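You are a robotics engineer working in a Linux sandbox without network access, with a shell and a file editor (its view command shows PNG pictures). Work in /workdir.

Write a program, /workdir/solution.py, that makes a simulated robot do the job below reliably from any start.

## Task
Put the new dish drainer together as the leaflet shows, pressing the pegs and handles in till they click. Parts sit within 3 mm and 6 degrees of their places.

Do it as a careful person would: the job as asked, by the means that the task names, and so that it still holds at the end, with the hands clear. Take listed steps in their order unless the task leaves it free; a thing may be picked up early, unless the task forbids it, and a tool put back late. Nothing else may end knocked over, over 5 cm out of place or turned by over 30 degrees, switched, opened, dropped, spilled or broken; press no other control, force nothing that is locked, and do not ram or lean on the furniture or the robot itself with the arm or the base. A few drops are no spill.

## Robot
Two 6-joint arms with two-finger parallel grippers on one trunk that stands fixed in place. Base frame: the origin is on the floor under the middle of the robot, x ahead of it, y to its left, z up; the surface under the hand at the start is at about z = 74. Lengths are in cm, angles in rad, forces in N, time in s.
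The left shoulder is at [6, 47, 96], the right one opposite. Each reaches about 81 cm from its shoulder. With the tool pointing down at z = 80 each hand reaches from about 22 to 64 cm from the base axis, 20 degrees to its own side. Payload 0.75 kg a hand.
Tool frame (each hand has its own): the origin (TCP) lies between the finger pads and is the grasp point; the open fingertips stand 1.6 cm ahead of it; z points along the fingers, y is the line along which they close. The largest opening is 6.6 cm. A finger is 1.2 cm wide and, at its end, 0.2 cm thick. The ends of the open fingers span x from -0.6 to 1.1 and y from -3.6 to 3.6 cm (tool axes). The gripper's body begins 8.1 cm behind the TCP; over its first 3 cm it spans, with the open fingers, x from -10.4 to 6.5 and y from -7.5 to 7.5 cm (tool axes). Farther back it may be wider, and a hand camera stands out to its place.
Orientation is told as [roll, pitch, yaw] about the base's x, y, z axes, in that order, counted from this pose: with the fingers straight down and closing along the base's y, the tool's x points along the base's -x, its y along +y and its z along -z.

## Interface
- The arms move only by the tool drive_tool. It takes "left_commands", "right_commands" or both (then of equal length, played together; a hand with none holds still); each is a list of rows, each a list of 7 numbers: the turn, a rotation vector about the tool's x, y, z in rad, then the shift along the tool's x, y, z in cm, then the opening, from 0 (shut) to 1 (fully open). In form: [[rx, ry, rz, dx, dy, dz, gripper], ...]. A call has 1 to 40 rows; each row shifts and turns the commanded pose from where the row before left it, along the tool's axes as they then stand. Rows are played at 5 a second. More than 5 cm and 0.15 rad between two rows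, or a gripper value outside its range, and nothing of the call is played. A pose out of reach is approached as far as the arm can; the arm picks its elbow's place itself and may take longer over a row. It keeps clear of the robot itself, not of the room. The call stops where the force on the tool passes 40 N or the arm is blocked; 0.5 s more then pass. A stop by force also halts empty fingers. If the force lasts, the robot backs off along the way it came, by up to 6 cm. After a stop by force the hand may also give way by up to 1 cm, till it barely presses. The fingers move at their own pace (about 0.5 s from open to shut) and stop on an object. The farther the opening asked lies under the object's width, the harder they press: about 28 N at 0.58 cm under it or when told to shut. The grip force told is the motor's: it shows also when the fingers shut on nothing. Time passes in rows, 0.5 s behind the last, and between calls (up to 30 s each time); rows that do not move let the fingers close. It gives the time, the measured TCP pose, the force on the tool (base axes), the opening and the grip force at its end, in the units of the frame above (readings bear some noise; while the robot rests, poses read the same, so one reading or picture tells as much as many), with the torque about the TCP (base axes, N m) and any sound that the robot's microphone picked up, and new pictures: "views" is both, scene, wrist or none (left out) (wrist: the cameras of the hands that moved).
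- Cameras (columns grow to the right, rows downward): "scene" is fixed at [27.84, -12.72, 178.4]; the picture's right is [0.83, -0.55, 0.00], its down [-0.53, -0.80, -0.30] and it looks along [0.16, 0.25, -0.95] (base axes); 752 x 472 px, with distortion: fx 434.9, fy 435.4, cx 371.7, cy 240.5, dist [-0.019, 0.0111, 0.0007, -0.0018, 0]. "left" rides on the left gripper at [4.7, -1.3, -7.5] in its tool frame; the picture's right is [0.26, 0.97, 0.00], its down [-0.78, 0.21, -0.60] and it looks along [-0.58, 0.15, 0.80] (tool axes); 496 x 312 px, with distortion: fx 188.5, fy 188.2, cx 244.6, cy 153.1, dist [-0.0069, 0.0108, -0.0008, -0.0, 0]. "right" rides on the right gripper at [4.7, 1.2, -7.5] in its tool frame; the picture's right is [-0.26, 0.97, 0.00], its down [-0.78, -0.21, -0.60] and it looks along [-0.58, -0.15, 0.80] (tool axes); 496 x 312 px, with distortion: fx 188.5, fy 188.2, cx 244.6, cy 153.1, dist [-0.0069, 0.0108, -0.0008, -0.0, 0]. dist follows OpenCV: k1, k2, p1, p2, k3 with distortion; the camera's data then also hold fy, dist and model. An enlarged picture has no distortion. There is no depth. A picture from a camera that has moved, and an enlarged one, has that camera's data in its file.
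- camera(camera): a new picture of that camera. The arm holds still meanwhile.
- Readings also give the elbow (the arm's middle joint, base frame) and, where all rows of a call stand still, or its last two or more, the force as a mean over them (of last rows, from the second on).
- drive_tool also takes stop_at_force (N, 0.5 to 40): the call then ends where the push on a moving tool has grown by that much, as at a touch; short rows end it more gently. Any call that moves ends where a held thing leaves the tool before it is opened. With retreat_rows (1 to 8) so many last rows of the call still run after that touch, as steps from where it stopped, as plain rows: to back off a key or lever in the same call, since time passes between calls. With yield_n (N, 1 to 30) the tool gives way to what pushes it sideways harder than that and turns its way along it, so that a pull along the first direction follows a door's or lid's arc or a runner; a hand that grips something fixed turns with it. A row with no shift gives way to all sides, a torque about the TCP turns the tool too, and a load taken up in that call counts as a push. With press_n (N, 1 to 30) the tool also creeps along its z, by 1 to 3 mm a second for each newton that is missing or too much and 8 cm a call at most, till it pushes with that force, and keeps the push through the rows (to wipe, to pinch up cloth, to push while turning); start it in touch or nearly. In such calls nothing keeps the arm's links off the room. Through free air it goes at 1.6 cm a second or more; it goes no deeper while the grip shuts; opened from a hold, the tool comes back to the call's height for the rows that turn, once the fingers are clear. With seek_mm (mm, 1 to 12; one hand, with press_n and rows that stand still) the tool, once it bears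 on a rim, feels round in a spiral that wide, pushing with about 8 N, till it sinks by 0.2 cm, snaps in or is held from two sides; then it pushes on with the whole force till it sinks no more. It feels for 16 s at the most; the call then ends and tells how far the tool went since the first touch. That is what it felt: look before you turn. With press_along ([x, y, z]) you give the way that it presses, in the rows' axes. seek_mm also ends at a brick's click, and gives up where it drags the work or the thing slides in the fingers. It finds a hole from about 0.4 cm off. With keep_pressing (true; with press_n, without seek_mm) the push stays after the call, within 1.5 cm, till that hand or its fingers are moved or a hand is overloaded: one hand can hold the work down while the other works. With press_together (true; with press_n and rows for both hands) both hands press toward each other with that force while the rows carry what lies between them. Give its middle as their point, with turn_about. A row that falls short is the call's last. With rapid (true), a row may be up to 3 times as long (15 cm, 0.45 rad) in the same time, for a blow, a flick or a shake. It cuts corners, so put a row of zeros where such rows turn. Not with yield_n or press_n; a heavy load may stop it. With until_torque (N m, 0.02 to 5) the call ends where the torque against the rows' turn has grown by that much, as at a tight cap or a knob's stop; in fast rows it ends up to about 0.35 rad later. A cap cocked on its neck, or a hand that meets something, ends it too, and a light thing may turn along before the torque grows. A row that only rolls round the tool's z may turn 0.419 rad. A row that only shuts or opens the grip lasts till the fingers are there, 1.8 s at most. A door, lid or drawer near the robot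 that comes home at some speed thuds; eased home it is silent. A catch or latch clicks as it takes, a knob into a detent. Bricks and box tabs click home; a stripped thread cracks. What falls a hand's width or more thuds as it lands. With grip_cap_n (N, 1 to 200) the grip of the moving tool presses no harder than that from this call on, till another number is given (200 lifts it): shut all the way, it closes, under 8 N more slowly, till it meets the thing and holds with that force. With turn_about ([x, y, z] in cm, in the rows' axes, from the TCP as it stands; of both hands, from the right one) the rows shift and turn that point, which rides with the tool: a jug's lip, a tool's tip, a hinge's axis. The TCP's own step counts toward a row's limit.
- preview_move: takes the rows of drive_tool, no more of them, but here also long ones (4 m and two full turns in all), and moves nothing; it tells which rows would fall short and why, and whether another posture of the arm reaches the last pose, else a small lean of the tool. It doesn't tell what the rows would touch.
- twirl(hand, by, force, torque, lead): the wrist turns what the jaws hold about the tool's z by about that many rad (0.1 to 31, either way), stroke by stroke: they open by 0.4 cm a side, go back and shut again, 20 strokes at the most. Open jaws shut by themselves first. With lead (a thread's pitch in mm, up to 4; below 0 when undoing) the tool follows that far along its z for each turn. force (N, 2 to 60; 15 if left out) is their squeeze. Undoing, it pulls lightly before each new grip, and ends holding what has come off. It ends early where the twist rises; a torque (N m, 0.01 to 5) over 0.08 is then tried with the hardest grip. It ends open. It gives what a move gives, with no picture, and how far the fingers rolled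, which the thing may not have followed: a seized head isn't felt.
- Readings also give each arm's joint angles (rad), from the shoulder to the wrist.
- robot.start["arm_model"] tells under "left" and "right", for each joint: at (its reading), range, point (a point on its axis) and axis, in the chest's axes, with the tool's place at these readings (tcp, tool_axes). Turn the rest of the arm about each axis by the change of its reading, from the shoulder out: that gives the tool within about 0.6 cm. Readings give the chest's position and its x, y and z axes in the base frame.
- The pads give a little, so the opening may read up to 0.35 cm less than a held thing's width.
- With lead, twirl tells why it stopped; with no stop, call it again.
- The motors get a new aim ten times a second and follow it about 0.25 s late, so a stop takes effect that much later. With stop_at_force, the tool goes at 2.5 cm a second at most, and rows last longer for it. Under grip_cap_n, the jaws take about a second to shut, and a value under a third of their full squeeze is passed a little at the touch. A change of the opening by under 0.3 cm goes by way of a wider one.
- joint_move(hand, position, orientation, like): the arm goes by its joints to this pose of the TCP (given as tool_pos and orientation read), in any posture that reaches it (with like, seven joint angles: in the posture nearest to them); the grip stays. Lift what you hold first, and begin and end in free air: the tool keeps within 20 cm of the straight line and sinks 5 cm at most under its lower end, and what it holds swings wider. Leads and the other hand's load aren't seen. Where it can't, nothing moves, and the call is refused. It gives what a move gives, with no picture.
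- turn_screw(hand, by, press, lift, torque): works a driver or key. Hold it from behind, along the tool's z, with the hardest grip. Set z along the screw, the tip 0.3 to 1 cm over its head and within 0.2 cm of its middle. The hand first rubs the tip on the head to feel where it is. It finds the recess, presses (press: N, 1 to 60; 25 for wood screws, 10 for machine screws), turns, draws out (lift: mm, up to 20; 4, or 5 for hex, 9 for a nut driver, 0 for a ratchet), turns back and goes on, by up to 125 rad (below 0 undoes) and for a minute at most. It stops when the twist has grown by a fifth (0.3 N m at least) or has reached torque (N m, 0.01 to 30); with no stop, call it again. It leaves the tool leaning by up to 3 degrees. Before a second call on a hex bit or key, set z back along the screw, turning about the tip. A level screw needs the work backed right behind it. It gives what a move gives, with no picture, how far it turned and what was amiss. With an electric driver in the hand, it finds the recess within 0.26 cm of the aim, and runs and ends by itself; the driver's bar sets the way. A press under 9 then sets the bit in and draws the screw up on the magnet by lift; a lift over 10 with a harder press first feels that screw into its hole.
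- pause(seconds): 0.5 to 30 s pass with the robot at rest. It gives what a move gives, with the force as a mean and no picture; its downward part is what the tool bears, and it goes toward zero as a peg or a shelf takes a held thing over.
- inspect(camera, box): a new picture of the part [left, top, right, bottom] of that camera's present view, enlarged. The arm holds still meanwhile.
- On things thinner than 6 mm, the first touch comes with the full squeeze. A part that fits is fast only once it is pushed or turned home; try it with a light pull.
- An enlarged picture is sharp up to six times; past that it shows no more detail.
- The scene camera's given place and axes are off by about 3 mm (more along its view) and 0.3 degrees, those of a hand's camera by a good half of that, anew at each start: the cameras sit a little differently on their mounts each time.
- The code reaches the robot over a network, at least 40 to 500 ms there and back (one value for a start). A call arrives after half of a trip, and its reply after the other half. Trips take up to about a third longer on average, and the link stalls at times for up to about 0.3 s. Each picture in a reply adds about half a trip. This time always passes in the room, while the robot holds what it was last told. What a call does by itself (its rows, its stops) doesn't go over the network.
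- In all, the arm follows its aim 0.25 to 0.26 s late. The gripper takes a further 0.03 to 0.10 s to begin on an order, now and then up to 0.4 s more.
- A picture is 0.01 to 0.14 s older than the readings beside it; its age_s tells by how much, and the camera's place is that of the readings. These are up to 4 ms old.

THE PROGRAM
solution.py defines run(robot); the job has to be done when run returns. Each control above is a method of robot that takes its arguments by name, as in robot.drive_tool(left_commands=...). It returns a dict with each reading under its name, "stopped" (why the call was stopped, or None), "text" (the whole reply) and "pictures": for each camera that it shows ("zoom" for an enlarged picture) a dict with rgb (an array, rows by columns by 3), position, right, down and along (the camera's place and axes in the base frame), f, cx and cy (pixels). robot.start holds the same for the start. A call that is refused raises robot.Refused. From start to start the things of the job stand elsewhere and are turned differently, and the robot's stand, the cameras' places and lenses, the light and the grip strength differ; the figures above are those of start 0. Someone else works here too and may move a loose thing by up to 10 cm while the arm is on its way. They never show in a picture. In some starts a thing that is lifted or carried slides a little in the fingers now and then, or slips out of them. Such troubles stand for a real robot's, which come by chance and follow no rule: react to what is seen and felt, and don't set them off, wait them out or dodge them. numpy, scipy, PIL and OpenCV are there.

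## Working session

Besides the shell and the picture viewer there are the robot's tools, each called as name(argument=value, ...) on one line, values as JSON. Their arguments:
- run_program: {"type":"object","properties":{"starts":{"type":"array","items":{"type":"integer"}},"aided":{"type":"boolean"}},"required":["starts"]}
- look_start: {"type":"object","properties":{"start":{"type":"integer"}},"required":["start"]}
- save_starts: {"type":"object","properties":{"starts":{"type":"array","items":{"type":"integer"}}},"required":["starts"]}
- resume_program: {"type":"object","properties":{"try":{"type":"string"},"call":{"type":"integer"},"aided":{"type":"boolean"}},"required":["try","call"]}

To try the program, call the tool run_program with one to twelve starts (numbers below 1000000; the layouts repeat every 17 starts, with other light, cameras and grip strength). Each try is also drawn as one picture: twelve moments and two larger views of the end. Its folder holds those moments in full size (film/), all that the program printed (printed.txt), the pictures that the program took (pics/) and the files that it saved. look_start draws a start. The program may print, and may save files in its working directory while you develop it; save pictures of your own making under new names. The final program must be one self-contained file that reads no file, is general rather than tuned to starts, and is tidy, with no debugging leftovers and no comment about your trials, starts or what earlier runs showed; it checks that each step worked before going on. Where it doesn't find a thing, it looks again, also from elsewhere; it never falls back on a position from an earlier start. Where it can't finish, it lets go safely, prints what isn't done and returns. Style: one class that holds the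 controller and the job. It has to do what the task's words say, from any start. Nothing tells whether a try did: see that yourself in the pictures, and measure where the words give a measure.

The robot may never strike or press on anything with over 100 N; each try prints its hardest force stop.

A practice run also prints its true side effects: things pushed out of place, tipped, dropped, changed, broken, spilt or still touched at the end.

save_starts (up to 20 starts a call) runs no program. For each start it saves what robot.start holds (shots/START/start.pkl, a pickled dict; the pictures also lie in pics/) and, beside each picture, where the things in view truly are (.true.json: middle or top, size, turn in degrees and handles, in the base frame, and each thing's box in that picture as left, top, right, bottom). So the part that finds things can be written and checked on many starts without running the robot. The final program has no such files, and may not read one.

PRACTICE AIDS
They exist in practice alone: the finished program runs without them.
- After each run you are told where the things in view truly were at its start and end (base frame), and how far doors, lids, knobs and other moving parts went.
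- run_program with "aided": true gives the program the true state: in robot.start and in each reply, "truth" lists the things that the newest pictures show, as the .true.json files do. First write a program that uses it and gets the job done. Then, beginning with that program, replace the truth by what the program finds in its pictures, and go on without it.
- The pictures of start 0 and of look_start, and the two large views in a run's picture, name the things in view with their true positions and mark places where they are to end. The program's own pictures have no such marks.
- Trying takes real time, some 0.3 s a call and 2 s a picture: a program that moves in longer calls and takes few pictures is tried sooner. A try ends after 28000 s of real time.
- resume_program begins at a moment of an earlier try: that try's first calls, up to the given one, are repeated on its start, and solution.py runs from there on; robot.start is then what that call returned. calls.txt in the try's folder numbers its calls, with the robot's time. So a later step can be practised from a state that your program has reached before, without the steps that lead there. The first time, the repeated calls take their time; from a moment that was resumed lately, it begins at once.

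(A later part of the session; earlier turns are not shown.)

run_program(starts=[35,37,38,40,41,42,44,45,46,48,49,50], aided=true)

```text
start 35: the program ran to its end; ended at 907 s after 391 calls; force stops 0; side effects: none; picture: runs/017_start35/film.png
truly, at the start (base frame, cm): drainer base middle [53.2, 4.8, 75.2], turned 178.0 degrees; tall plate hoop middle [64.2, 38.8, 79.1], turned -86.0 degrees; tall plate hoop middle [50.7, 30.9, 79.1], turned -86.0 degrees; tall plate hoop middle [65.2, 24.9, 79.1], turned -86.0 degrees; low plate hoop middle [50.2, 37.8, 77.7], turned -86.0 degrees; low plate hoop middle [64.7, 31.9, 77.7], turned -86.0 degrees; low plate hoop middle [51.2, 23.9, 77.7], turned -86.0 degrees; cutlery cup middle [38.5, -26.5, 78.7], turned -86.0 degrees; cutlery cup middle [37.4, -36.1, 78.7], turned 14.0 degrees; tumbler peg middle [47.2, -23.6, 79.1], turned 91.0 degrees; tumbler peg middle [47.3, -28.6, 79.1], turned 91.0 degrees; tumbler peg middle [47.4, -33.6, 79.1], turned 91.0 degrees; tumbler peg middle [47.4, -38.6, 79.1], turned 91.0 degrees; drainer handle middle [63.8, -32.9, 77.6], turned -89.0 degrees; drainer handle middle [63.9, -38.9, 77.6], turned -89.0 degrees; hoop packing tray middle [57.7, 31.4, 74.8], turned -86.0 degrees
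truly, at the end (base frame, cm): drainer base middle [48.2, -0.8, 75.2], turned -43.0 degrees; tall plate hoop middle [44.6, 8.4, 79.2], turned -43.0 degrees; tall plate hoop middle [46.7, 6.4, 79.2], turned -43.0 degrees; tall plate hoop middle [42.4, 10.3, 79.2], turned -43.0 degrees; low plate hoop middle [48.8, 4.5, 77.8], turned -43.0 degrees; low plate hoop middle [53.1, 0.5, 77.8], turned -43.0 degrees; low plate hoop middle [51.0, 2.4, 77.8], turned -43.0 degrees; cutlery cup middle [60.1, -1.9, 79.2], turned 47.0 degrees; cutlery cup middle [55.3, -7.1, 79.2], turned -133.0 degrees; tumbler peg middle [35.2, 1.0, 79.2], turned 140.0 degrees; tumbler peg middle [40.6, -3.8, 79.2], turned 119.0 degrees; tumbler peg middle [45.9, -8.6, 79.2], turned 137.0 degrees; tumbler peg middle [51.1, -13.5, 79.2], turned 108.0 degrees; drainer handle middle [37.1, 9.6, 77.7], turned -43.0 degrees; drainer handle middle [59.4, -11.1, 77.7], turned -43.0 degrees

start 37: the program ran to its end; ended at 884 s after 387 calls; force stops 0; side effects: drainer handle is still touched; picture: runs/017_start37/film.png
truly, at the start (base frame, cm): drainer base middle [47.3, -3.9, 75.2], turned -89.0 degrees; tall plate hoop middle [54.5, 33.9, 79.1], turned -90.0 degrees; tall plate hoop middle [40.5, 26.9, 79.1], turned -90.0 degrees; tall plate hoop middle [54.5, 19.9, 79.1], turned -90.0 degrees; low plate hoop middle [40.5, 33.9, 77.7], turned -90.0 degrees; low plate hoop middle [54.5, 26.9, 77.7], turned -90.0 degrees; low plate hoop middle [40.5, 19.9, 77.7], turned -90.0 degrees; cutlery cup middle [54.6, -31.5, 79.1], turned -89.0 degrees; cutlery cup middle [30.3, -12.7, 78.7], turned -110.0 degrees; tumbler peg middle [34.6, -31.0, 79.1], turned 91.0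 degrees; tumbler peg middle [34.7, -36.0, 79.1], turned 91.0 degrees; tumbler peg middle [34.9, -41.0, 79.1], turned 91.0 degrees; tumbler peg middle [35.0, -46.0, 79.1], turned 91.0 degrees; drainer handle middle [51.3, -40.1, 77.6], turned -89.0 degrees; drainer handle middle [51.5, -46.1, 77.6], turned -89.0 degrees; peg packing tray middle [45.3, -38.3, 74.8], turned -89.0 degrees
truly, at the end (base frame, cm): drainer base middle [39.9, -4.8, 75.2], turned -57.0 degrees; tall plate hoop middle [38.6, 4.9, 79.2], turned 123.0 degrees; tall plate hoop middle [37.0, 7.4, 79.2], turned 123.0 degrees; tall plate hoop middle [40.2, 2.5, 79.2], turned 123.0 degrees; low plate hoop middle [43.3, -2.3, 77.8], turned -57.0 degrees; low plate hoop middle [41.7, 0.1, 77.8], turned -57.0 degrees; low plate hoop middle [44.9, -4.8, 77.8], turned 123.0 degrees; cutlery cup middle [45.3, -12.6, 79.2], turned 123.0 degrees; cutlery cup middle [51.1, -8.8, 79.2], turned -147.0 degrees; tumbler peg middle [34.6, -31.0, 79.1], turned 91.0 degrees; tumbler peg middle [34.7, -36.0, 79.1], turned 91.0 degrees; tumbler peg middle [34.8, -41.0, 79.1], turned 91.0 degrees; tumbler peg middle [35.0, -46.0, 79.1], turned 91.0 degrees; drainer handle middle [31.6, 7.9, 77.7], turned -57.0 degrees; drainer handle middle [-1.6, -20.1, 99.1], turned 18.0 degrees
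the handle is not in the fingers
the handle is not in the fingers
the handle is not in the fingers
the handle is not in the fingers
the handle is not in the fingers
the handle is not in the fingers

start 38: the program ran to its end; ended at 206 s after 57 calls; force stops 0; side effects: none; picture: runs/017_start38/film.png
truly, at the start (base frame, cm): drainer base middle [56.6, 14.3, 75.2], turned -93.0 degrees; tall plate hoop middle [61.8, 52.1, 79.1], turned -90.0 degrees; tall plate hoop middle [47.8, 45.1, 79.1], turned -90.0 degrees; tall plate hoop middle [61.7, 38.1, 79.1], turned -90.0 degrees; low plate hoop middle [47.8, 52.1, 77.7], turned -90.0 degrees; low plate hoop middle [61.8, 45.1, 77.7], turned -90.0 degrees; low plate hoop middle [47.7, 38.1, 77.7], turned -90.0 degrees; cutlery cup middle [54.8, -34.0, 78.7], turned -57.0 degrees; cutlery cup middle [38.7, 13.3, 78.7], turned -132.0 degrees; tumbler peg middle [45.0, -9.0, 79.1], turned 90.0 degrees; tumbler peg middle [45.0, -14.0, 79.1], turned 90.0 degrees; tumbler peg middle [45.0, -19.0, 79.1], turned 90.0 degrees; tumbler peg middle [45.0, -24.0, 79.1], turned 90.0 degrees; drainer handle middle [61.5, -18.5, 77.6], turned -90.0 degrees; drainer handle middle [61.5, -24.5, 77.6], turned -90.0 degrees; peg packing tray middle [55.5, -16.5, 74.8], turned -90.0 degrees
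truly, at the end (base frame, cm): drainer base middle [43.1, 14.7, 75.2], turned -99.0 degrees; tall plate hoop middle [61.8, 52.1, 79.1], turned -90.0 degrees; tall plate hoop middle [47.8, 45.1, 79.1], turned -90.0 degrees; tall plate hoop middle [61.7, 38.1, 79.1], turned -90.0 degrees; low plate hoop middle [47.8, 52.1, 77.7], turned -90.0 degrees; low plate hoop middle [61.8, 45.1, 77.7], turned -90.0 degrees; low plate hoop middle [47.7, 38.1, 77.7], turned -90.0 degrees; cutlery cup middle [54.8, -34.0, 78.7], turned -57.0 degrees; cutlery cup middle [44.6, -47.2, 78.7], turned -92.0 degrees; tumbler peg middle [45.0, -9.0, 79.1], turned 90.0 degrees; tumbler peg middle [45.0, -14.0, 79.1], turned 90.0 degrees; tumbler peg middle [45.0, -19.0, 79.1], turned 90.0 degrees; tumbler peg middle [45.0, -24.0, 79.1], turned 90.0 degrees; drainer handle middle [61.5, -18.5, 77.6], turned -90.0 degrees; drainer handle middle [61.5, -24.5, 77.6], turned -90.0 degrees
no place for the base brings its seats within reach
no place for the base brings its seats within reach
no place for the base brings its seats within reach
no place for the base brings its seats within reach
no place for the base brings its seats within reach
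no place for the base brings its seats within reach

start 40: the program ran to its end; ended at 841 s after 400 calls; force stops 0; side effects: drainer handle is still touched; picture: runs/017_start40/film.png
truly, at the start (base frame, cm): drainer base middle [52.3, 10.8, 75.2], turned -94.0 degrees; tall plate hoop middle [53.9, 49.3, 79.1], turned -93.0 degrees; tall plate hoop middle [39.6, 43.1, 79.1], turned -93.0 degrees; tall plate hoop middle [53.1, 35.3, 79.1], turned -93.0 degrees; low plate hoop middle [40.0, 50.1, 77.7], turned -93.0 degrees; low plate hoop middle [53.5, 42.3, 77.7], turned -93.0 degrees; low plate hoop middle [39.2, 36.1, 77.7], turned -93.0 degrees; cutlery cup middle [64.6, -20.6, 78.7], turned -37.0 degrees; cutlery cup middle [29.6, -3.1, 78.7], turned 63.0 degrees; tumbler peg middle [35.0, -14.0, 79.1], turned 90.0 degrees; tumbler peg middle [35.0, -19.0, 79.1], turned 90.0 degrees; tumbler peg middle [35.0, -24.0, 79.1], turned 90.0 degrees; tumbler peg middle [35.0, -29.0, 79.1], turned 90.0 degrees; drainer handle middle [51.5, -23.5, 77.6], turned -90.0 degrees; drainer handle middle [51.5, -29.5, 77.6], turned -90.0 degrees; hoop packing tray middle [46.6, 42.7, 74.8], turned -93.0 degrees
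truly, at the end (base frame, cm): drainer base middle [35.7, 8.6, 75.2], turned -80.0 degrees; tall plate hoop middle [38.9, 15.3, 79.2], turned 100.0 degrees; tall plate hoop middle [37.8, 21.0, 79.2], turned -80.0 degrees; tall plate hoop middle [38.4, 18.1, 79.2], turned -80.0 degrees; low plate hoop middle [39.8, 9.6, 77.8], turned -80.0 degrees; low plate hoop middle [39.3, 12.4, 77.8], turned 100.0 degrees; low plate hoop middle [40.3, 6.7, 77.8], turned 100.0 degrees; cutlery cup middle [44.5, 0.6, 79.2], turned -80.0 degrees; cutlery cup middle [37.6, -0.7, 79.2], turned 10.0 degrees; tumbler peg middle [35.0, -14.0, 79.1], turned 90.0 degrees; tumbler peg middle [35.0, -19.0, 79.1], turned 90.0 degrees; tumbler peg middle [35.0, -24.0, 79.1], turned 90.0 degrees; tumbler peg middle [35.0, -29.0, 79.1], turned 90.0 degrees; drainer handle middle [-0.8, -21.5, 99.7], turned 17.0 degrees; drainer handle middle [51.5, -29.5, 77.6], turned -90.0 degrees
the handle does not go in
the handle is not in the fingers
the handle is not in the fingers
the handle is not in the fingers
the handle is not in the fingers
the handle is not in the fingers

start 41: the program ran to its end; ended at 103 s after 21 calls; force stops 0; side effects: none; picture: runs/017_start41/film.png
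truly, at the start (base frame, cm): drainer base middle [54.2, 14.2, 75.2], turned -89.0 degrees; tall plate hoop middle [59.2, 51.9, 79.1], turned -94.0 degrees; tall plate hoop middle [44.7, 46.0, 79.1], turned -94.0 degrees; tall plate hoop middle [58.2, 38.0, 79.1], turned -94.0 degrees; low plate hoop middle [45.3, 53.0, 77.7], turned -94.0 degrees; low plate hoop middle [58.7, 44.9, 77.7], turned -94.0 degrees; low plate hoop middle [44.2, 39.0, 77.7], turned -94.0 degrees; cutlery cup middle [38.3, -33.6, 78.7], turned 113.0 degrees; cutlery cup middle [35.0, 6.0, 78.7], turned 37.0 degrees; tumbler peg middle [40.0, -9.0, 79.1], turned 90.0 degrees; tumbler peg middle [40.0, -14.0, 79.1], turned 90.0 degrees; tumbler peg middle [40.0, -19.0, 79.1], turned 90.0 degrees; tumbler peg middle [40.0, -24.0, 79.1], turned 90.0 degrees; drainer handle middle [56.5, -18.5, 77.6], turned -90.0 degrees; drainer handle middle [56.5, -24.5, 77.6], turned -90.0 degrees; hoop packing tray middle [51.7, 45.5, 74.8], turned -94.0 degrees
truly, at the end (base frame, cm): drainer base middle [54.2, 14.2, 75.2], turned -89.0 degrees; tall plate hoop middle [59.2, 51.9, 79.1], turned -94.0 degrees; tall plate hoop middle [44.7, 46.0, 79.1], turned -94.0 degrees; tall plate hoop middle [58.2, 38.0, 79.1], turned -94.0 degrees; low plate hoop middle [45.3, 53.0, 77.7], turned -94.0 degrees; low plate hoop middle [58.7, 44.9, 77.7], turned -94.0 degrees; low plate hoop middle [44.2, 39.0, 77.7], turned -94.0 degrees; cutlery cup middle [38.3, -33.6, 78.7], turned 113.0 degrees; cutlery cup middle [35.0, 6.0, 78.7], turned 37.0 degrees; tumbler peg middle [40.0, -9.0, 79.1], turned 90.0 degrees; tumbler peg middle [40.0, -14.0, 79.1], turned 90.0 degrees; tumbler peg middle [40.0, -19.0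, 79.1], turned 90.0 degrees; tumbler peg middle [40.0, -24.0, 79.1], turned 90.0 degrees; drainer handle middle [56.5, -18.5, 77.6], turned -90.0 degrees; drainer handle middle [56.5, -24.5, 77.6], turned -90.0 degrees
no place for the base brings its seats within reach
no place for the base brings its seats within reach
no place for the base brings its seats within reach
no place for the base brings its seats within reach
no place for the base brings its seats within reach
no place for the base brings its seats within reach

start 42: the program ran to its end; ended at 981 s after 413 calls; force stops 0; side effects: none; picture: runs/017_start42/film.png
truly, at the start (base frame, cm): drainer base middle [48.6, 10.2, 75.2], turned 157.0 degrees; tall plate hoop middle [57.7, 48.3, 79.1], turned -88.0 degrees; tall plate hoop middle [43.9, 40.9, 79.1], turned -88.0 degrees; tall plate hoop middle [58.1, 34.3, 79.1], turned -88.0 degrees; low plate hoop middle [43.7, 47.9, 77.7], turned -88.0 degrees; low plate hoop middle [57.9, 41.3, 77.7], turned -88.0 degrees; low plate hoop middle [44.1, 33.9, 77.7], turned -88.0 degrees; cutlery cup middle [47.0, -24.5, 79.1], turned 180.0 degrees; cutlery cup middle [53.1, -39.2, 78.7], turned -65.0 degrees; tumbler peg middle [40.0, -14.0, 79.1], turned 90.0 degrees; tumbler peg middle [40.0, -19.0, 79.1], turned 90.0 degrees; tumbler peg middle [40.0, -24.0, 79.1], turned 90.0 degrees; tumbler peg middle [40.0, -29.0, 79.1], turned 90.0 degrees; drainer handle middle [56.5, -23.5, 77.6], turned -90.0 degrees; drainer handle middle [56.5, -29.5, 77.6], turned -90.0 degrees; hoop packing tray middle [50.9, 41.1, 74.8], turned -88.0 degrees
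truly, at the end (base frame, cm): drainer base middle [45.3, 4.6, 75.2], turned -16.0 degrees; tall plate hoop middle [37.8, 11.1, 79.2], turned -16.0 degrees; tall plate hoop middle [35.0, 11.9, 79.2], turned -16.0 degrees; tall plate hoop middle [40.6, 10.3, 79.2], turned -16.0 degrees; low plate hoop middle [46.2, 8.7, 77.8], turned 164.0 degrees; low plate hoop middle [43.4, 9.5, 77.8], turned 164.0 degrees; low plate hoop middle [49.0, 8.0, 77.8], turned -16.0 degrees; cutlery cup middle [54.4, 2.3, 79.2], turned 164.0 degrees; cutlery cup middle [56.3, 9.0, 79.2], turned 74.0 degrees; tumbler peg middle [32.9, 0.5, 79.2], turned 75.0 degrees; tumbler peg middle [39.7, -1.5, 79.2], turned 72.0 degrees; tumbler peg middle [46.7, -3.4, 79.2], turned 108.0 degrees; tumbler peg middle [53.7, -5.2, 79.2], turned 118.0 degrees; drainer handle middle [30.6, 8.7, 77.7], turned -15.0 degrees; drainer handle middle [59.9, 0.6, 77.7], turned -16.0 degrees

start 44: the program ran to its end; ended at 852 s after 411 calls; force stops 0; side effects: none; picture: runs/017_start44/film.png
truly, at the start (base frame, cm): drainer base middle [55.5, -0.3, 75.2], turned -88.0 degrees; tall plate hoop middle [60.1, 38.9, 79.1], turned -88.0 degrees; tall plate hoop middle [46.4, 31.3, 79.1], turned -88.0 degrees; tall plate hoop middle [60.7, 24.9, 79.1], turned -88.0 degrees; low plate hoop middle [46.1, 38.3, 77.7], turned -88.0 degrees; low plate hoop middle [60.4, 31.9, 77.7], turned -88.0 degrees; low plate hoop middle [46.7, 24.3, 77.7], turned -88.0 degrees; cutlery cup middle [46.9, -36.4, 79.1], turned -11.0 degrees; cutlery cup middle [34.9, -5.4, 78.7], turned 138.0 degrees; tumbler peg middle [41.3, -24.4, 79.1], turned 90.0 degrees; tumbler peg middle [41.4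, -29.4, 79.1], turned 90.0 degrees; tumbler peg middle [41.4, -34.4, 79.1], turned 90.0 degrees; tumbler peg middle [41.4, -39.4, 79.1], turned 90.0 degrees; drainer handle middle [57.9, -33.8, 77.6], turned -90.0 degrees; drainer handle middle [57.9, -39.8, 77.6], turned -90.0 degrees; hoop packing tray middle [53.4, 31.6, 74.8], turned -88.0 degrees
truly, at the end (base frame, cm): drainer base middle [45.5, -1.5, 75.2], turned -40.0 degrees; tall plate hoop middle [41.4, 7.4, 79.2], turned -40.0 degrees; tall plate hoop middle [39.2, 9.3, 79.2], turned -40.0 degrees; tall plate hoop middle [43.6, 5.5, 79.2], turned -40.0 degrees; low plate hoop middle [48.1, 1.8, 77.8], turned -40.0 degrees; low plate hoop middle [45.8, 3.7, 77.8], turned -40.0 degrees; low plate hoop middle [50.3, 0.0, 77.8], turned -40.0 degrees; cutlery cup middle [52.9, -7.5, 79.2], turned 50.0 degrees; cutlery cup middle [57.4, -2.1, 79.2], turned -130.0 degrees; tumbler peg middle [32.6, -0.2, 79.2], turned 19.0 degrees; tumbler peg middle [38.1, -4.8, 79.2], turned -100.0 degrees; tumbler peg middle [43.5, -9.4, 79.2], turned -99.0 degrees; tumbler peg middle [49.1, -14.1, 79.2], turned -12.0 degrees; drainer handle middle [33.9, 8.2, 77.7], turned -41.0 degrees; drainer handle middle [57.2, -11.3, 77.7], turned -40.0 degrees

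start 45: the program ran to its end; ended at 851 s after 385 calls; force stops 0; side effects: none; picture: runs/017_start45/film.png
truly, at the start (base frame, cm): drainer base middle [49.1, -4.7, 75.2], turned -86.0 degrees; tall plate hoop middle [54.7, 33.7, 79.1], turned -89.0 degrees; tall plate hoop middle [40.8, 26.5, 79.1], turned -89.0 degrees; tall plate hoop middle [55.0, 19.7, 79.1], turned -89.0 degrees; low plate hoop middle [40.7, 33.5, 77.7], turned -89.0 degrees; low plate hoop middle [54.8, 26.7, 77.7], turned -89.0 degrees; low plate hoop middle [41.0, 19.5, 77.7], turned -89.0 degrees; cutlery cup middle [29.3, -7.4, 78.7], turned 164.0 degrees; cutlery cup middle [50.1, -30.3, 79.1], turned -19.0 degrees; tumbler peg middle [35.0, -29.0, 79.1], turned 90.0 degrees; tumbler peg middle [35.0, -34.0, 79.1], turned 90.0 degrees; tumbler peg middle [35.0, -39.0, 79.1], turned 90.0 degrees; tumbler peg middle [35.0, -44.0, 79.1], turned 90.0 degrees; drainer handle middle [51.5, -38.5, 77.6], turned -90.0 degrees; peg packing tray middle [45.5, -36.5, 74.8], turned -90.0 degrees; hoop packing tray middle [47.8, 26.6, 74.8], turned -89.0 degrees
truly, at the end (base frame, cm): drainer base middle [41.2, -5.2, 75.2], turned -52.0 degrees; tall plate hoop middle [39.1, 4.4, 79.2], turned 128.0 degrees; tall plate hoop middle [37.3, 6.7, 79.2], turned 128.0 degrees; tall plate hoop middle [40.9, 2.1, 79.2], turned 128.0 degrees; low plate hoop middle [44.4, -2.5, 77.8], turned -52.0 degrees; low plate hoop middle [42.6, -0.2, 77.8], turned -52.0 degrees; low plate hoop middle [46.2, -4.8, 77.8], turned 128.0 degrees; cutlery cup middle [52.7, -8.3, 79.2], turned 37.0 degrees; cutlery cup middle [47.1, -12.6, 79.2], turned -52.0 degrees; tumbler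 peg middle [42.0, -18.1, 79.2], turned 38.0 degrees; tumbler peg middle [37.6, -12.5, 79.2], turned 57.0 degrees; tumbler peg middle [33.3, -6.7, 79.3], turned 38.0 degrees; tumbler peg middle [28.9, -1.0, 79.2], turned 58.0 degrees; drainer handle middle [31.9, 6.8, 77.7], turned -53.0 degrees; drainer handle middle [50.5, -17.2, 77.7], turned -52.0 degrees

start 46: the program ran to its end; ended at 849 s after 294 calls; force stops 1, the hardest at 41 N; side effects: none; picture: runs/017_start46/film.png
truly, at the start (base frame, cm): drainer base middle [44.5, 1.2, 75.2], turned 1.0 degrees; tall plate hoop middle [53.8, 41.6, 79.1], turned -93.0 degrees; tall plate hoop middle [39.4, 35.5, 79.1], turned -93.0 degrees; tall plate hoop middle [52.9, 27.6, 79.1], turned -93.0 degrees; low plate hoop middle [39.8, 42.4, 77.7], turned -93.0 degrees; low plate hoop middle [53.3, 34.6, 77.7], turned -93.0 degrees; low plate hoop middle [39.0, 28.5, 77.7], turned -93.0 degrees; cutlery cup middle [43.9, -21.4, 79.1], turned 42.0 degrees; cutlery cup middle [33.0, -44.8, 78.7], turned 95.0 degrees; tumbler peg middle [37.1, -19.2, 79.1], turned 93.0 degrees; tumbler peg middle [37.4, -24.2, 79.1], turned 93.0 degrees; tumbler peg middle [37.6, -29.2, 79.1], turned 93.0 degrees; tumbler peg middle [37.8, -34.2, 79.1], turned 93.0 degrees; drainer handle middle [54.1, -28.0, 77.6], turned -87.0 degrees; drainer handle middle [54.3, -34.0, 77.6], turned -87.0 degrees; peg packing tray middle [48.0, -26.3, 74.8], turned -87.0 degrees
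truly, at the end (base frame, cm): drainer base middle [55.7, 5.4, 75.2], turned -128.0 degrees; tall plate hoop middle [62.6, 7.6, 79.2], turned -128.0 degrees; tall plate hoop middle [66.2, 12.2, 79.2], turned -128.0 degrees; tall plate hoop middle [64.4, 9.9, 79.2], turned -128.0 degrees; low plate hoop middle [59.2, 3.0, 77.8], turned 52.0 degrees; low plate hoop middle [60.9, 5.3, 77.8], turned 52.0 degrees; low plate hoop middle [57.3, 0.7, 77.8], turned -128.0 degrees; cutlery cup middle [55.6, -6.5, 79.2], turned -38.0 degrees; cutlery cup middle [50.5, -3.0, 80.3], turned 45.0 degrees; tumbler peg middle [36.5, -27.4, 79.1], turned 100.0 degrees; tumbler peg middle [37.3, -32.4, 79.1], turned 100.0 degrees; tumbler peg middle [38.2, -37.3, 79.1], turned 100.0 degrees; tumbler peg middle [39.1, -42.2, 79.1], turned 100.0 degrees; drainer handle middle [46.4, -6.6, 77.9], turned -128.0 degrees; drainer handle middle [55.4, -39.8, 77.6], turned -80.0 degrees
the left arm was stopped: stopped in row 2 (left hand): the force on the tool passed its limit at 41 N (the readings are from after the stop); the commanded pose is now the measured one
no place for the base brings its seats within reach
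no place for the base brings its seats within reach
no place for the base brings its seats within reach
no place for the base brings its seats within reach
no place for the base brings its seats within reach

start 48: the program ran to its end; ended at 816 s after 403 calls; force stops 0; side effects: none; picture: runs/017_start48/film.png
truly, at the start (base frame, cm): drainer base middle [47.7, 7.7, 75.2], turned -173.0 degrees; tall plate hoop middle [58.6, 41.6, 79.1], turned -93.0 degrees; tall plate hoop middle [44.3, 35.5, 79.1], turned -93.0 degrees; tall plate hoop middle [57.8, 27.7, 79.1], turned -93.0 degrees; low plate hoop middle [44.7, 42.4, 77.7], turned -93.0 degrees; low plate hoop middle [58.2, 34.7, 77.7], turned -93.0 degrees; low plate hoop middle [43.8, 28.5, 77.7], turned -93.0 degrees; cutlery cup middle [50.4, -25.6, 79.1], turned 10.0 degrees; cutlery cup middle [42.3, -10.6, 78.7], turned -14.0 degrees; tumbler peg middle [39.7, -21.5, 79.1], turned 92.0 degrees; tumbler peg middle [39.9, -26.5, 79.1], turned 92.0 degrees; tumbler peg middle [40.1, -31.5, 79.1], turned 92.0 degrees; tumbler peg middle [40.3, -36.5, 79.1], turned 92.0 degrees; drainer handle middle [56.5, -30.4, 77.6], turned -88.0 degrees; drainer handle middle [56.8, -36.4, 77.6], turned -88.0 degrees; peg packing tray middle [50.5, -28.6, 74.8], turned -88.0 degrees
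truly, at the end (base frame, cm): drainer base middle [46.9, 1.8, 75.2], turned -33.0 degrees; tall plate hoop middle [41.8, 10.2, 79.2], turned -33.0 degrees; tall plate hoop middle [39.3, 11.8, 79.2], turned -33.0 degrees; tall plate hoop middle [44.2, 8.7, 79.2], turned -33.0 degrees; low plate hoop middle [49.0, 5.4, 77.8], turned -33.0 degrees; low plate hoop middle [46.6, 7.1, 77.8], turned 147.0 degrees; low plate hoop middle [51.4, 3.8, 77.8], turned -33.0 degrees; cutlery cup middle [54.9, -3.2, 79.2], turned -123.0 degrees; cutlery cup middle [58.7, 2.6, 79.2], turned -34.0 degrees; tumbler peg middle [51.9, -10.3, 79.2], turned 118.0 degrees; tumbler peg middle [46.0, -6.2, 79.2], turned 147.0 degrees; tumbler peg middle [39.7, -2.5, 79.2], turned 146.0 degrees; tumbler peg middle [33.8, 1.7, 79.2], turned 148.0 degrees; drainer handle middle [34.2, 10.2, 77.7], turned -33.0 degrees; drainer handle middle [59.6, -6.5, 77.7], turned -33.0 degrees
the cup is not where it was

start 49: the program ran to its end; ended at 839 s after 369 calls; force stops 0; side effects: none; picture: runs/017_start49/film.png
truly, at the start (base frame, cm): drainer base middle [50.8, 0.3, 75.2], turned -84.0 degrees; tall plate hoop middle [52.5, 40.2, 79.1], turned -86.0 degrees; tall plate hoop middle [39.0, 32.2, 79.1], turned -86.0 degrees; tall plate hoop middle [53.5, 26.2, 79.1], turned -86.0 degrees; low plate hoop middle [38.5, 39.2, 77.7], turned -86.0 degrees; low plate hoop middle [53.0, 33.2, 77.7], turned -86.0 degrees; low plate hoop middle [39.5, 25.2, 77.7], turned -86.0 degrees; cutlery cup middle [42.3, -29.2, 79.1], turned -99.0 degrees; cutlery cup middle [32.2, -47.4, 78.7], turned -147.0 degrees; tumbler peg middle [35.0, -24.0, 79.1], turned 90.0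 degrees; tumbler peg middle [35.0, -29.0, 79.1], turned 90.0 degrees; tumbler peg middle [35.0, -34.0, 79.1], turned 90.0 degrees; tumbler peg middle [35.0, -39.0, 79.1], turned 90.0 degrees; drainer handle middle [51.5, -33.5, 77.6], turned -90.0 degrees; drainer handle middle [51.5, -39.5, 77.6], turned -90.0 degrees; peg packing tray middle [45.5, -31.5, 74.8], turned -90.0 degrees
truly, at the end (base frame, cm): drainer base middle [41.9, -0.7, 75.2], turned -34.0 degrees; tall plate hoop middle [36.9, 7.8, 79.2], turned -34.0 degrees; tall plate hoop middle [34.5, 9.5, 79.2], turned -34.0 degrees; tall plate hoop middle [39.3, 6.2, 79.2], turned -34.0 degrees; low plate hoop middle [44.1, 2.9, 77.8], turned 146.0 degrees; low plate hoop middle [41.7, 4.6, 77.8], turned 146.0 degrees; low plate hoop middle [46.4, 1.2, 77.8], turned -35.0 degrees; cutlery cup middle [49.8, -5.9, 79.2], turned -34.0 degrees; cutlery cup middle [53.7, -0.1, 79.2], turned 56.0 degrees; tumbler peg middle [46.6, -12.7, 79.2], turned -5.0 degrees; tumbler peg middle [40.7, -8.6, 79.3], turned 25.0 degrees; tumbler peg middle [34.7, -4.6, 79.2], turned 56.0 degrees; tumbler peg middle [28.9, -0.5, 79.2], turned 26.0 degrees; drainer handle middle [54.4, -9.3, 77.7], turned 146.0 degrees; drainer handle middle [29.3, 7.9, 77.7], turned -35.0 degrees

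start 50: the program ran to its end; ended at 996 s after 454 calls; force stops 0; side effects: none; picture: runs/017_start50/film.png
truly, at the start (base frame, cm): drainer base middle [49.1, 11.0, 75.2], turned -87.0 degrees; tall plate hoop middle [52.5, 48.5, 79.1], turned -90.0 degrees; tall plate hoop middle [38.5, 41.5, 79.1], turned -90.0 degrees; tall plate hoop middle [52.5, 34.5, 79.1], turned -90.0 degrees; low plate hoop middle [38.5, 48.5, 77.7], turned -90.0 degrees; low plate hoop middle [52.5, 41.5, 77.7], turned -90.0 degrees; low plate hoop middle [38.5, 34.5, 77.7], turned -90.0 degrees; cutlery cup middle [55.0, -15.0, 79.1], turned -90.0 degrees; cutlery cup middle [34.4, -39.3, 78.7], turned 34.0 degrees; tumbler peg middle [35.0, -14.0, 79.1], turned 90.0 degrees; tumbler peg middle [35.0, -19.0, 79.1], turned 90.0 degrees; tumbler peg middle [35.0, -24.0, 79.1], turned 90.0 degrees; tumbler peg middle [35.0, -29.0, 79.1], turned 90.0 degrees; drainer handle middle [51.5, -23.5, 77.6], turned -90.0 degrees; drainer handle middle [51.5, -29.5, 77.6], turned -90.0 degrees; hoop packing tray middle [45.5, 41.5, 74.8], turned -90.0 degrees
truly, at the end (base frame, cm): drainer base middle [43.6, 3.5, 75.2], turned -22.0 degrees; tall plate hoop middle [39.5, 9.6, 79.2], turned -22.0 degrees; tall plate hoop middle [34.2, 11.8, 79.2], turned -22.0 degrees; tall plate hoop middle [36.9, 10.7, 79.2], turned -22.0 degrees; low plate hoop middle [44.9, 7.5, 77.8], turned -22.0 degrees; low plate hoop middle [47.6, 6.4, 77.8], turned 158.0 degrees; low plate hoop middle [42.2, 8.5, 77.8], turned 158.0 degrees; cutlery cup middle [55.0, 6.7, 79.2], turned 68.0 degrees; cutlery cup middle [52.5, 0.2, 79.2], turned 68.0 degrees; tumbler peg middle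 [36.2, -18.0, 79.1], turned 91.0 degrees; tumbler peg middle [36.4, -23.0, 79.1], turned 91.0 degrees; tumbler peg middle [36.5, -28.0, 79.1], turned 91.0 degrees; tumbler peg middle [36.6, -33.0, 79.1], turned 91.0 degrees; drainer handle middle [57.7, -2.1, 77.7], turned -22.0 degrees; drainer handle middle [53.1, -37.3, 75.6], turned -89.0 degrees
the handle does not go in
the handle does not go in
the handle is not in its holder
the handle is not in its holder
the fingers missed the handle
the handle is not in its holder
```

```bash
cd /workdir; cat > dev/lg.sh <<'EOF'
# lg.sh run from to [pattern to drop]
awk -F'[/ ]' -v a=$2 -v b=$3 '{if ($1 ~ /^[0-9]+$/) t=$1; if (t>=a && t<=b) print}' /workdir/runs/$1/log.txt | grep -v -e "${4:-settle}" | sed 's/ base \[.*\] [-0-9.]*//; s/  */ /g' | cut -c1-${W:-170}
EOF
grep -h -e END runs/017*/log.txt | cut -c1-200; grep -h RESULT runs/017*/log.txt | awk '{print $3,$4}' | sort | uniq -c | tr '\n' ';'; echo; grep -n TROUBLE runs/017_start{37,40,46,50}/log.txt | cut -c1-100 | grep -v 'no place' | head -20
```

```text
906/390 END 14 VERDICT [('peg', np.float64(0.36), 0.1, 5)] 
861/386 END 9 VERDICT [('handle', np.float64(30.37), 0.05, 0), ('peg', np.float64(32.03), -0.0, 0), ('peg', np.float64(25.44), -0.0, 0), ('peg', np.float64(19.3), -0.0, 0), ('peg', np.float64(14.19), 
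106/56 END 0 VERDICT [('tall', np.float64(17.68), 0.05, 0), ('tall', np.float64(20.09), 0.05, 0), ('tall', np.float64(22.61), 0.05, 0), ('low', np.float64(21.0), 0.05, 0), ('low', np.float64(23.86), 0
833/399 END 8 VERDICT [('handle', np.float64(56.18), -0.05, 0), ('handle', np.float64(26.61), -0.05, 0), ('peg', np.float64(33.04), -0.0, 0), ('peg', np.float64(25.86), -0.0, 0), ('peg', np.float64(18
11/20 END 0 VERDICT [('tall', np.float64(11.93), 0.05, 0), ('tall', np.float64(14.83), 0.05, 0), ('tall', np.float64(17.73), 0.05, 0), ('low', np.float64(25.84), 0.05, 0), ('low', np.float64(28.34), 0
981/412 END 14 VERDICT ok 
852/410 END 14 VERDICT ok 
850/384 END 14 VERDICT ok 
848/293 END 9 VERDICT [('cup', np.float64(0.93), 1.15, 19), ('handle', np.float64(30.38), 0.25, 0), ('peg', np.float64(49.99), -0.0, 0), ('peg', np.float64(43.05), -0.0, 0), ('peg', np.float64(36.21),
816/402 END 14 VERDICT ok 
838/368 END 14 VERDICT ok 
996/453 END 9 VERDICT [('handle', np.float64(30.37), 0.05, 0), ('peg', np.float64(19.6), -0.0, 0), ('peg', np.float64(16.23), -0.0, 0), ('peg', np.float64(15.69), -0.0, 0), ('peg', np.float64(18.24), 
     20 cup 0;     16 handle 0;     30 low 0;     24 peg 0;     30 tall 0;
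runs/017_start37/log.txt:364:852/379 TROUBLE the handle is not in the fingers 
runs/017_start37/log.txt:369:861/382 TROUBLE the handle is not in the fingers 
runs/017_start37/log.txt:374:861/383 TROUBLE the handle is not in the fingers 
runs/017_start37/log.txt:379:861/384 TROUBLE the handle is not in the fingers 
runs/017_start37/log.txt:384:861/385 TROUBLE the handle is not in the fingers 
runs/017_start37/log.txt:389:861/386 TROUBLE the handle is not in the fingers 
runs/017_start40/log.txt:360:783/374 TROUBLE the handle does not go in 
runs/017_start40/log.txt:380:824/393 TROUBLE the handle is not in the fingers 
runs/017_start40/log.txt:385:833/396 TROUBLE the handle is not in the fingers 
runs/017_start40/log.txt:390:833/397 TROUBLE the handle is not in the fingers 
runs/017_start40/log.txt:395:833/398 TROUBLE the handle is not in the fingers 
runs/017_start40/log.txt:400:833/399 TROUBLE the handle is not in the fingers 
runs/017_start46/log.txt:256:626/271 TROUBLE the left arm was stopped: stopped in row 2 (left hand):
runs/017_start50/log.txt:340:743/347 TROUBLE the handle does not go in 
runs/017_start50/log.txt:398:848/400 TROUBLE the handle does not go in 
runs/017_start50/log.txt:428:912/425 TROUBLE the handle is not in its holder 
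runs/017_start50/log.txt:438:933/432 TROUBLE the handle is not in its holder 
runs/017_start50/log.txt:452:965/444 TROUBLE the fingers missed the handle 
runs/017_start50/log.txt:462:987/451 TROUBLE the handle is not in its holder 
```

```bash
cd /workdir; echo == 37; sh dev/lg.sh 017_start37 800 855; echo == 40; sh dev/lg.sh 017_start40 665 826
```

```text
== 37
802/352 touch [ 0.47 -0.06] [0.43 -0.04 0.97 | 0.1 0.4 0.0] TRUE d [ 0.93 -0.07] z 0.8 yaw -1 tilt 10 
804/353 touch [0.32 0.37] [0.48 -0.02 1.00 | -0.3 -0.2 -0.1] TRUE d [0.99 0.01] z 0.8 yaw -1 tilt 11 
807/356 held 0.66 [0.00 0.13 0.00 | -1.0 0.2 -1.0] 0.64 [0.24 0.14 -0.96 | 0.1 3.1 0.4] 
807/356 hand base 0.61 [-0.57 0.23 -0.10 | 0.9 -1.3 2.2] #77
816/360 over 2 [0.16 0.10 2.04 | -0.2 -0.4 0.0] TRUE d [0.46 0.12] z 2.8 yaw -2 tilt 7 
819/361 down [0.23 -0.04 0.98 | -0.0 -0.4 -0.1] TRUE d [ 0.49 -0.02] z 1.8 yaw -2 tilt 7 
821/362 touch [0. 0.] [-0.15 -0.23 0.75 | -0.2 0.5 0.1] TRUE d [ 0.16 -0.16] z 1.4 yaw -2 tilt 6 
823/363 touch [0. 0.] [-0.18 -0.09 0.31 | -0.1 0.5 0.1] TRUE d [ 0.13 -0.03] z 1.0 yaw -2 tilt 6 
825/364 push 6 [-0.32 -0.09 -0.17 | -0.2 0.8 0.2] TRUE d [0.18 0.06] z 0.6 yaw -1 tilt 9 
827/365 push 9 [-0.22 -0.10 -0.19 | -0.2 0.3 0.2] TRUE d [0.27 0. ] z 0.6 yaw -1 tilt 9 
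829/366 push 12 [-0.23 -0.11 -0.59 | -0.2 0.5 0.3] TRUE d [ 0.21 -0.08] z 0.6 yaw -1 tilt 9 
831/367 push 15 [-0.15 -0.15 -0.63 | -0.3 0.2 0.4] TRUE d [ 0.21 -0.08] z 0.6 yaw -1 tilt 9 
834/368 push 18 [-0.17 -0.10 -1.07 | -0.3 0.5 0.5] TRUE d [ 0.21 -0.08] z 0.6 yaw -1 tilt 9 
835/370 held 0.35 [-0.02 0.05 -0.00 | -0.1 -0.1 0.7] 0.65 [-0.16 0.18 -0.56 | -2.8 -0.8 -0.2] 
835/370 hand base 0.67 [-0.55 0.29 -0.06 | 1.0 -1.3 2.2] #78
835/370 seated [0.36 0.02 -0.03 | 1.6 -0.7 -0.5] TRUE d [ 0.57 -0.08] z 1.0 yaw -1 tilt 10 
839/371 touch [0. 0.22] [-0.22 -0.06 -0.25 | -0.0 0.3 -0.1] TRUE d [0.04 0.03] z 0.8 yaw -1 tilt 9 
841/372 touch [ 0. -0.22] [0.01 -0.09 -0.36 | -0.1 -0.0 0.3] TRUE d [0.27 0. ] z 0.8 yaw 0 tilt 9 
842/373 push 6 [-0.07 -0.13 -0.46 | 0.0 0.3 0.2] TRUE d [0.27 0. ] z 0.6 yaw -1 tilt 9 
844/374 push 9 [-0.05 -0.14 -0.47 | 0.0 0.3 0.3] TRUE d [0.27 0. ] z 0.6 yaw 0 tilt 9 
846/375 push 12 [-0.03 -0.15 -0.48 | 0.0 0.3 0.3] TRUE d [0.27 0. ] z 0.6 yaw 0 tilt 9 
848/376 push 15 [0.02 -0.22 -0.49 | -0.2 -0.1 0.1] TRUE d [0.27 0. ] z 0.6 yaw 0 tilt 9 
850/377 push 18 [-0.24 -0.35 -1.30 | -0.2 0.6 0.3] TRUE d [ 0.24 -0.22] z 0.6 yaw 0 tilt 10 
852/379 TROUBLE the handle is not in the fingers 
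== 40
666/314 touch [ 0.19 -0.41] [-0.24 -0.25 1.00 | -0.1 0.2 0.3] TRUE d [-0.13 -0.52] z 1.2 yaw 0 tilt 7 
669/315 touch [ 0.47 -0.06] [0.17 0.09 0.96 | -0.0 0.4 0.6] TRUE d [ 0.23 -0.17] z 1.2 yaw 1 tilt 9 
671/316 touch [0.32 0.37] [0.10 0.25 0.92 | -0.2 0.4 0.1] TRUE d [ 0.15 -0.06] z 1.1 yaw 0 tilt 10 
674/319 held 0.41 [0.01 0.20 0.02 | -1.1 0.1 -0.2] 0.56 [-0.03 -0.18 -0.38 | 3.3 0.5 -0.5] 
674/319 hand base 0.67 [0.25 -0.16 -0.44 | -0.1 1.6 -2.3] #71
683/323 over 2 [0.09 0.01 1.86 | 0.0 -0.3 -0.0] TRUE d [ 0.1 -0.35] z 2.0 yaw -1 tilt 9 
685/324 down [0.10 0.08 1.09 | 0.1 -0.2 -0.1] TRUE d [ 0.12 -0.26] z 1.2 yaw -1 tilt 9 
687/325 touch [0. 0.] [-0.08 -0.03 1.05 | -0.1 0.3 0.1] TRUE d [-0.11 -0.42] z 1.2 yaw 0 tilt 9 
688/326 touch [0. 0.22] [0.03 0.17 0.97 | -0.1 0.1 -0.2] TRUE d [ 0.04 -0.14] z 1.2 yaw 0 tilt 10 
690/327 touch [ 0. -0.22] [-0.04 0.14 0.97 | -0.0 0.0 -0.2] TRUE d [-0.08 -0.22] z 1.2 yaw 0 tilt 10 
693/328 touch [ 0.2 -0.13] [-0.11 0.13 0.96 | 0.1 0.1 0.4] TRUE d [-0.1 -0.32] z 1.2 yaw 0 tilt 10 
695/329 touch [0.23 0.11] [0.09 0.13 0.99 | -0.2 0.1 0.2] TRUE d [ 0.12 -0.26] z 1.2 yaw 0 tilt 10 
697/330 touch [0.04 0.27] [0.10 0.16 0.99 | -0.1 0.1 0.4] TRUE d [ 0.12 -0.26] z 1.2 yaw 0 tilt 10 
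699/331 touch [-0.22 0.19] [0.04 0.10 0.98 | 0.0 -0.1 0.1] TRUE d [ 0. -0.34] z 1.2 yaw 0 tilt 10 
701/332 touch [-0.3 -0.09] [-0.15 -0.06 0.99 | 0.1 -0.1 0.2] TRUE d [-0.21 -0.4 ] z 1.2 yaw 0 tilt 9 
703/333 touch [-0.09 -0.31] [-0.22 -0.16 1.01 | 0.1 0.0 0.4] TRUE d [-0.23 -0.5 ] z 1.2 yaw 0 tilt 8 
705/334 touch [ 0.23 -0.26] [-0.09 -0.19 1.00 | -0.3 0.2 0.6] TRUE d [-0.11 -0.42] z 1.2 yaw 0 tilt 8 
708/335 touch [0.36 0.05] [0.20 0.16 0.94 | -0.1 0.4 0.3] TRUE d [ 0.23 -0.17] z 1.2 yaw 0 tilt 9 
710/336 touch [0.16 0.35] [0.19 0.19 0.93 | -0.3 0.1 0.3] TRUE d [ 0.14 -0.16] z 1.2 yaw 0 tilt 10 
712/337 touch [-0.22 0.34] [0.11 0.16 0.95 | 0.0 0.0 -0.2] TRUE d [ 0.12 -0.26] z 1.2 yaw -1 tilt 9 
714/338 touch [-0.42 -0. ] [-0.18 -0.02 0.98 | 0.1 -0.2 -0.0] TRUE d [-0.21 -0.4 ] z 1.2 yaw 0 tilt 9 
716/339 touch [-0.23 -0.37] [-0.22 -0.25 1.00 | 0.0 -0.1 0.2] TRUE d [-0.23 -0.5 ] z 1.2 yaw 0 tilt 7 
718/340 touch [ 0.19 -0.41] [-0.13 -0.28 0.98 | -0.1 0.2 0.5] TRUE d [-0.13 -0.52] z 1.2 yaw 0 tilt 7 
721/341 touch [ 0.47 -0.06] [0.22 -0.11 0.94 | -0.4 0.3 0.6] TRUE d [ 0.2 -0.37] z 1.2 yaw 0 tilt 7 
723/342 touch [0.32 0.37] [0.30 0.41 0.85 | -0.2 0.4 -0.2] TRUE d [0.27 0.02] z 1.1 yaw -1 tilt 11 
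726/345 held 0.37 [0.01 0.20 0.02 | -1.3 0.0 -0.1] 0.54 [-0.12 -0.20 -0.34 | 3.3 0.3 -0.5] 
726/345 hand base 0.66 [0.16 -0.05 -0.51 | -0.2 1.8 -2.4] #72
729/346 over 3 [-0.00 0.04 1.83 | -0.1 -0.0 0.1] TRUE d [ 0.1 -0.35] z 2.2 yaw 0 tilt 11 
731/347 down [0.09 0.14 0.95 | 0.3 -0.2 -0.1] TRUE d [ 0.1 -0.35] z 1.3 yaw 0 tilt 11 
733/348 touch [0. 0.] [-0.10 0.07 0.85 | 0.0 -0.0 0.3] TRUE d [ 0. -0.34] z 1.2 yaw 0 tilt 10 
735/349 touch [0. 0.22] [-0.01 0.27 0.76 | 0.0 0.1 0.2] TRUE d [ 0.02 -0.24] z 1.2 yaw 0 tilt 12 
736/350 push 6 [-0.02 0.25 0.75 | -0.1 -0.1 -0.2] TRUE d [ 0.02 -0.24] z 1.2 yaw 0 tilt 12 
738/351 push 9 [-0.07 0.28 0.73 | -0.1 -0.0 0.1] TRUE d [-0.08 -0.22] z 1.1 yaw 0 tilt 12 
740/352 push 12 [-0.08 0.29 0.72 | -0.1 -0.0 0.1] TRUE d [-0.08 -0.22] z 1.1 yaw 0 tilt 12 
742/353 push 15 [-0.05 0.36 0.69 | -0.1 -0.3 0.3] TRUE d [-0.06 -0.12] z 1.1 yaw 0 tilt 13 
743/354 push 18 [-0.30 -0.05 -0.07 | -1.0 0.3 0.5] TRUE d [-0.11 -0.42] z 1.2 yaw 1 tilt 9 
744/356 held 0.44 [0.00 0.05 0.01 | -0.9 0.1 -0.4] 0.58 [-0.31 -0.28 -1.04 | 4.0 0.3 -0.3] 
744/356 hand base 0.70 [0.24 -0.08 -0.44 | -0.1 1.6 -2.2] #73
744/356 seated [0.01 -0.19 0.73 | -1.6 0.1 0.6] TRUE d [-0.11 -0.42] z 1.2 yaw 1 tilt 9 
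748/357 touch [ 0. -0.22] [0.06 -0.06 0.74 | -0.0 -0.0 0.1] TRUE d [-0.11 -0.42] z 1.2 yaw 0 tilt 7 
750/358 touch [ 0.2 -0.13] [0.11 -0.03 0.72 | -0.1 0.1 0.2] TRUE d [-0.1 -0.32] z 1.2 yaw 0 tilt 7 
752/359 touch [0.23 0.11] [0.21 0.15 0.70 | -0.1 0.2 0.1] TRUE d [ 0.04 -0.14] z 1.2 yaw 0 tilt 8 
753/360 touch [0.04 0.27] [0.19 0.18 0.69 | -0.1 0.1 0.1] TRUE d [ 0.04 -0.14] z 1.1 yaw 0 tilt 8 
756/361 touch [-0.22 0.19] [0.05 0.19 0.72 | 0.1 -0.0 -0.3] TRUE d [-0.08 -0.22] z 1.2 yaw 0 tilt 8 
758/362 touch [-0.3 -0.09] [-0.13 -0.01 0.76 | 0.2 -0.2 -0.5] TRUE d [-0.19 -0.3 ] z 1.2 yaw -1 tilt 7 
760/363 touch [-0.09 -0.31] [-0.18 -0.19 0.76 | -0.0 -0.0 -0.3] TRUE d [-0.23 -0.5 ] z 1.2 yaw -1 tilt 7 
762/364 touch [ 0.23 -0.26] [-0.17 -0.17 0.74 | -0.1 0.2 0.2] TRUE d [-0.23 -0.5 ] z 1.2 yaw 0 tilt 7 
764/365 touch [0.36 0.05] [0.18 0.33 0.64 | 0.2 0.1 0.3] TRUE d [ 0.15 -0.06] z 1.1 yaw 0 tilt 9 
766/366 touch [0.16 0.35] [0.17 0.34 0.63 | 0.1 0.1 0.1] TRUE d [ 0.15 -0.06] z 1.1 yaw 0 tilt 9 
768/367 touch [-0.22 0.34] [-0.03 0.23 0.66 | 0.2 -0.0 -0.1] TRUE d [-0.06 -0.12] z 1.1 yaw 0 tilt 9 
770/368 touch [-0.42 -0. ] [-0.20 -0.04 0.74 | 0.2 -0.3 -0.2] TRUE d [-0.21 -0.4 ] z 1.2 yaw 0 tilt 9 
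772/369 touch [-0.23 -0.37] [-0.30 -0.19 0.76 | 0.2 -0.3 -0.1] TRUE d [-0.33 -0.48] z 1.2 yaw 0 tilt 8 
775/370 touch [ 0.19 -0.41] [-0.27 -0.26 0.73 | 0.2 0.1 0.0] TRUE d [-0.33 -0.48] z 1.2 yaw 0 tilt 8 
778/371 touch [ 0.47 -0.06] [0.17 -0.08 0.69 | -0.2 0.3 0.6] TRUE d [ 0.12 -0.26] z 1.2 yaw 0 tilt 8 
780/372 touch [0.32 0.37] [0.29 0.14 0.66 | -0.1 0.4 0.3] TRUE d [ 0.25 -0.08] z 1.2 yaw 0 tilt 10 
783/374 TROUBLE the handle does not go in 
792/377 survey base 0.63 [35.6 9.03] -80.05 
792/377 survey hoop_tray 0.66 [46.44 43.29] -3.72 
792/377 survey peg_tray 0.67 [ 45.48 -21.2 ] 0.20 
792/377 surveyed #74
799/379 held 0.37 [0.03 0.05 0.01 | -1.1 0.1 -0.2] 0.58 [0.03 -0.35 -1.37 | 5.1 3.0 -0.5] 
799/379 hand base 0.72 [-0.09 -0.03 -0.27 | -0.3 1.9 -2.7] #75
803/381 held 0.36 [0.02 0.04 0.01 | -0.9 0.1 -0.5] 0.63 [-0.16 -0.41 -1.21 | 5.5 2.1 -0.2] 
803/381 hand base 0.68 [-0.00 -0.05 -0.49 | 0.2 1.6 -2.2] #76
806/382 over 0 [0.07 0.06 1.81 | 0.1 -0.1 0.0] TRUE d [-0.1 -0.32] z 2.2 yaw -1 tilt 9 
808/383 down [0.05 0.01 0.95 | -0.1 -0.1 -0.2] TRUE d [ 0. -0.34] z 1.3 yaw -1 tilt 9 
809/384 touch [0. 0.] [-0.01 0.01 0.92 | 0.1 -0.0 -0.1] TRUE d [-0.1 -0.32] z 1.3 yaw -1 tilt 9 
811/385 touch [0. 0.22] [-0.04 0.01 0.84 | -0.3 0.2 -0.0] TRUE d [-0.19 -0.3 ] z 1.3 yaw -1 tilt 9 
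813/386 touch [ 0. -0.22] [0.01 -0.02 0.79 | -0.0 -0.0 -0.1] TRUE d [-0.21 -0.4 ] z 1.2 yaw 0 tilt 8 
815/387 push 6 [0.01 -0.14 0.76 | -0.1 -0.0 -0.3] TRUE d [-0.11 -0.42] z 1.2 yaw 0 tilt 7 
817/388 push 9 [-0.00 -0.44 0.73 | -0.2 0.0 -0.2] TRUE d [-0.15 -0.61] z 1.2 yaw 0 tilt 5 
819/389 push 12 [0.01 -0.46 0.62 | -0.3 0.1 0.2] TRUE d [-0.15 -0.61] z 1.2 yaw 0 tilt 4 
820/390 push 15 [-0.07 -0.79 0.15 | -1.1 0.2 0.2] TRUE d [-0.18 -0.81] z 1.2 yaw 0 tilt 1 
823/391 push 18 [-0.22 -1.14 -0.77 | -1.7 0.7 0.5] TRUE d [-0.24 -1.11] z 1.2 yaw 0 tilt 4 
824/393 TROUBLE the handle is not in the fingers 
```

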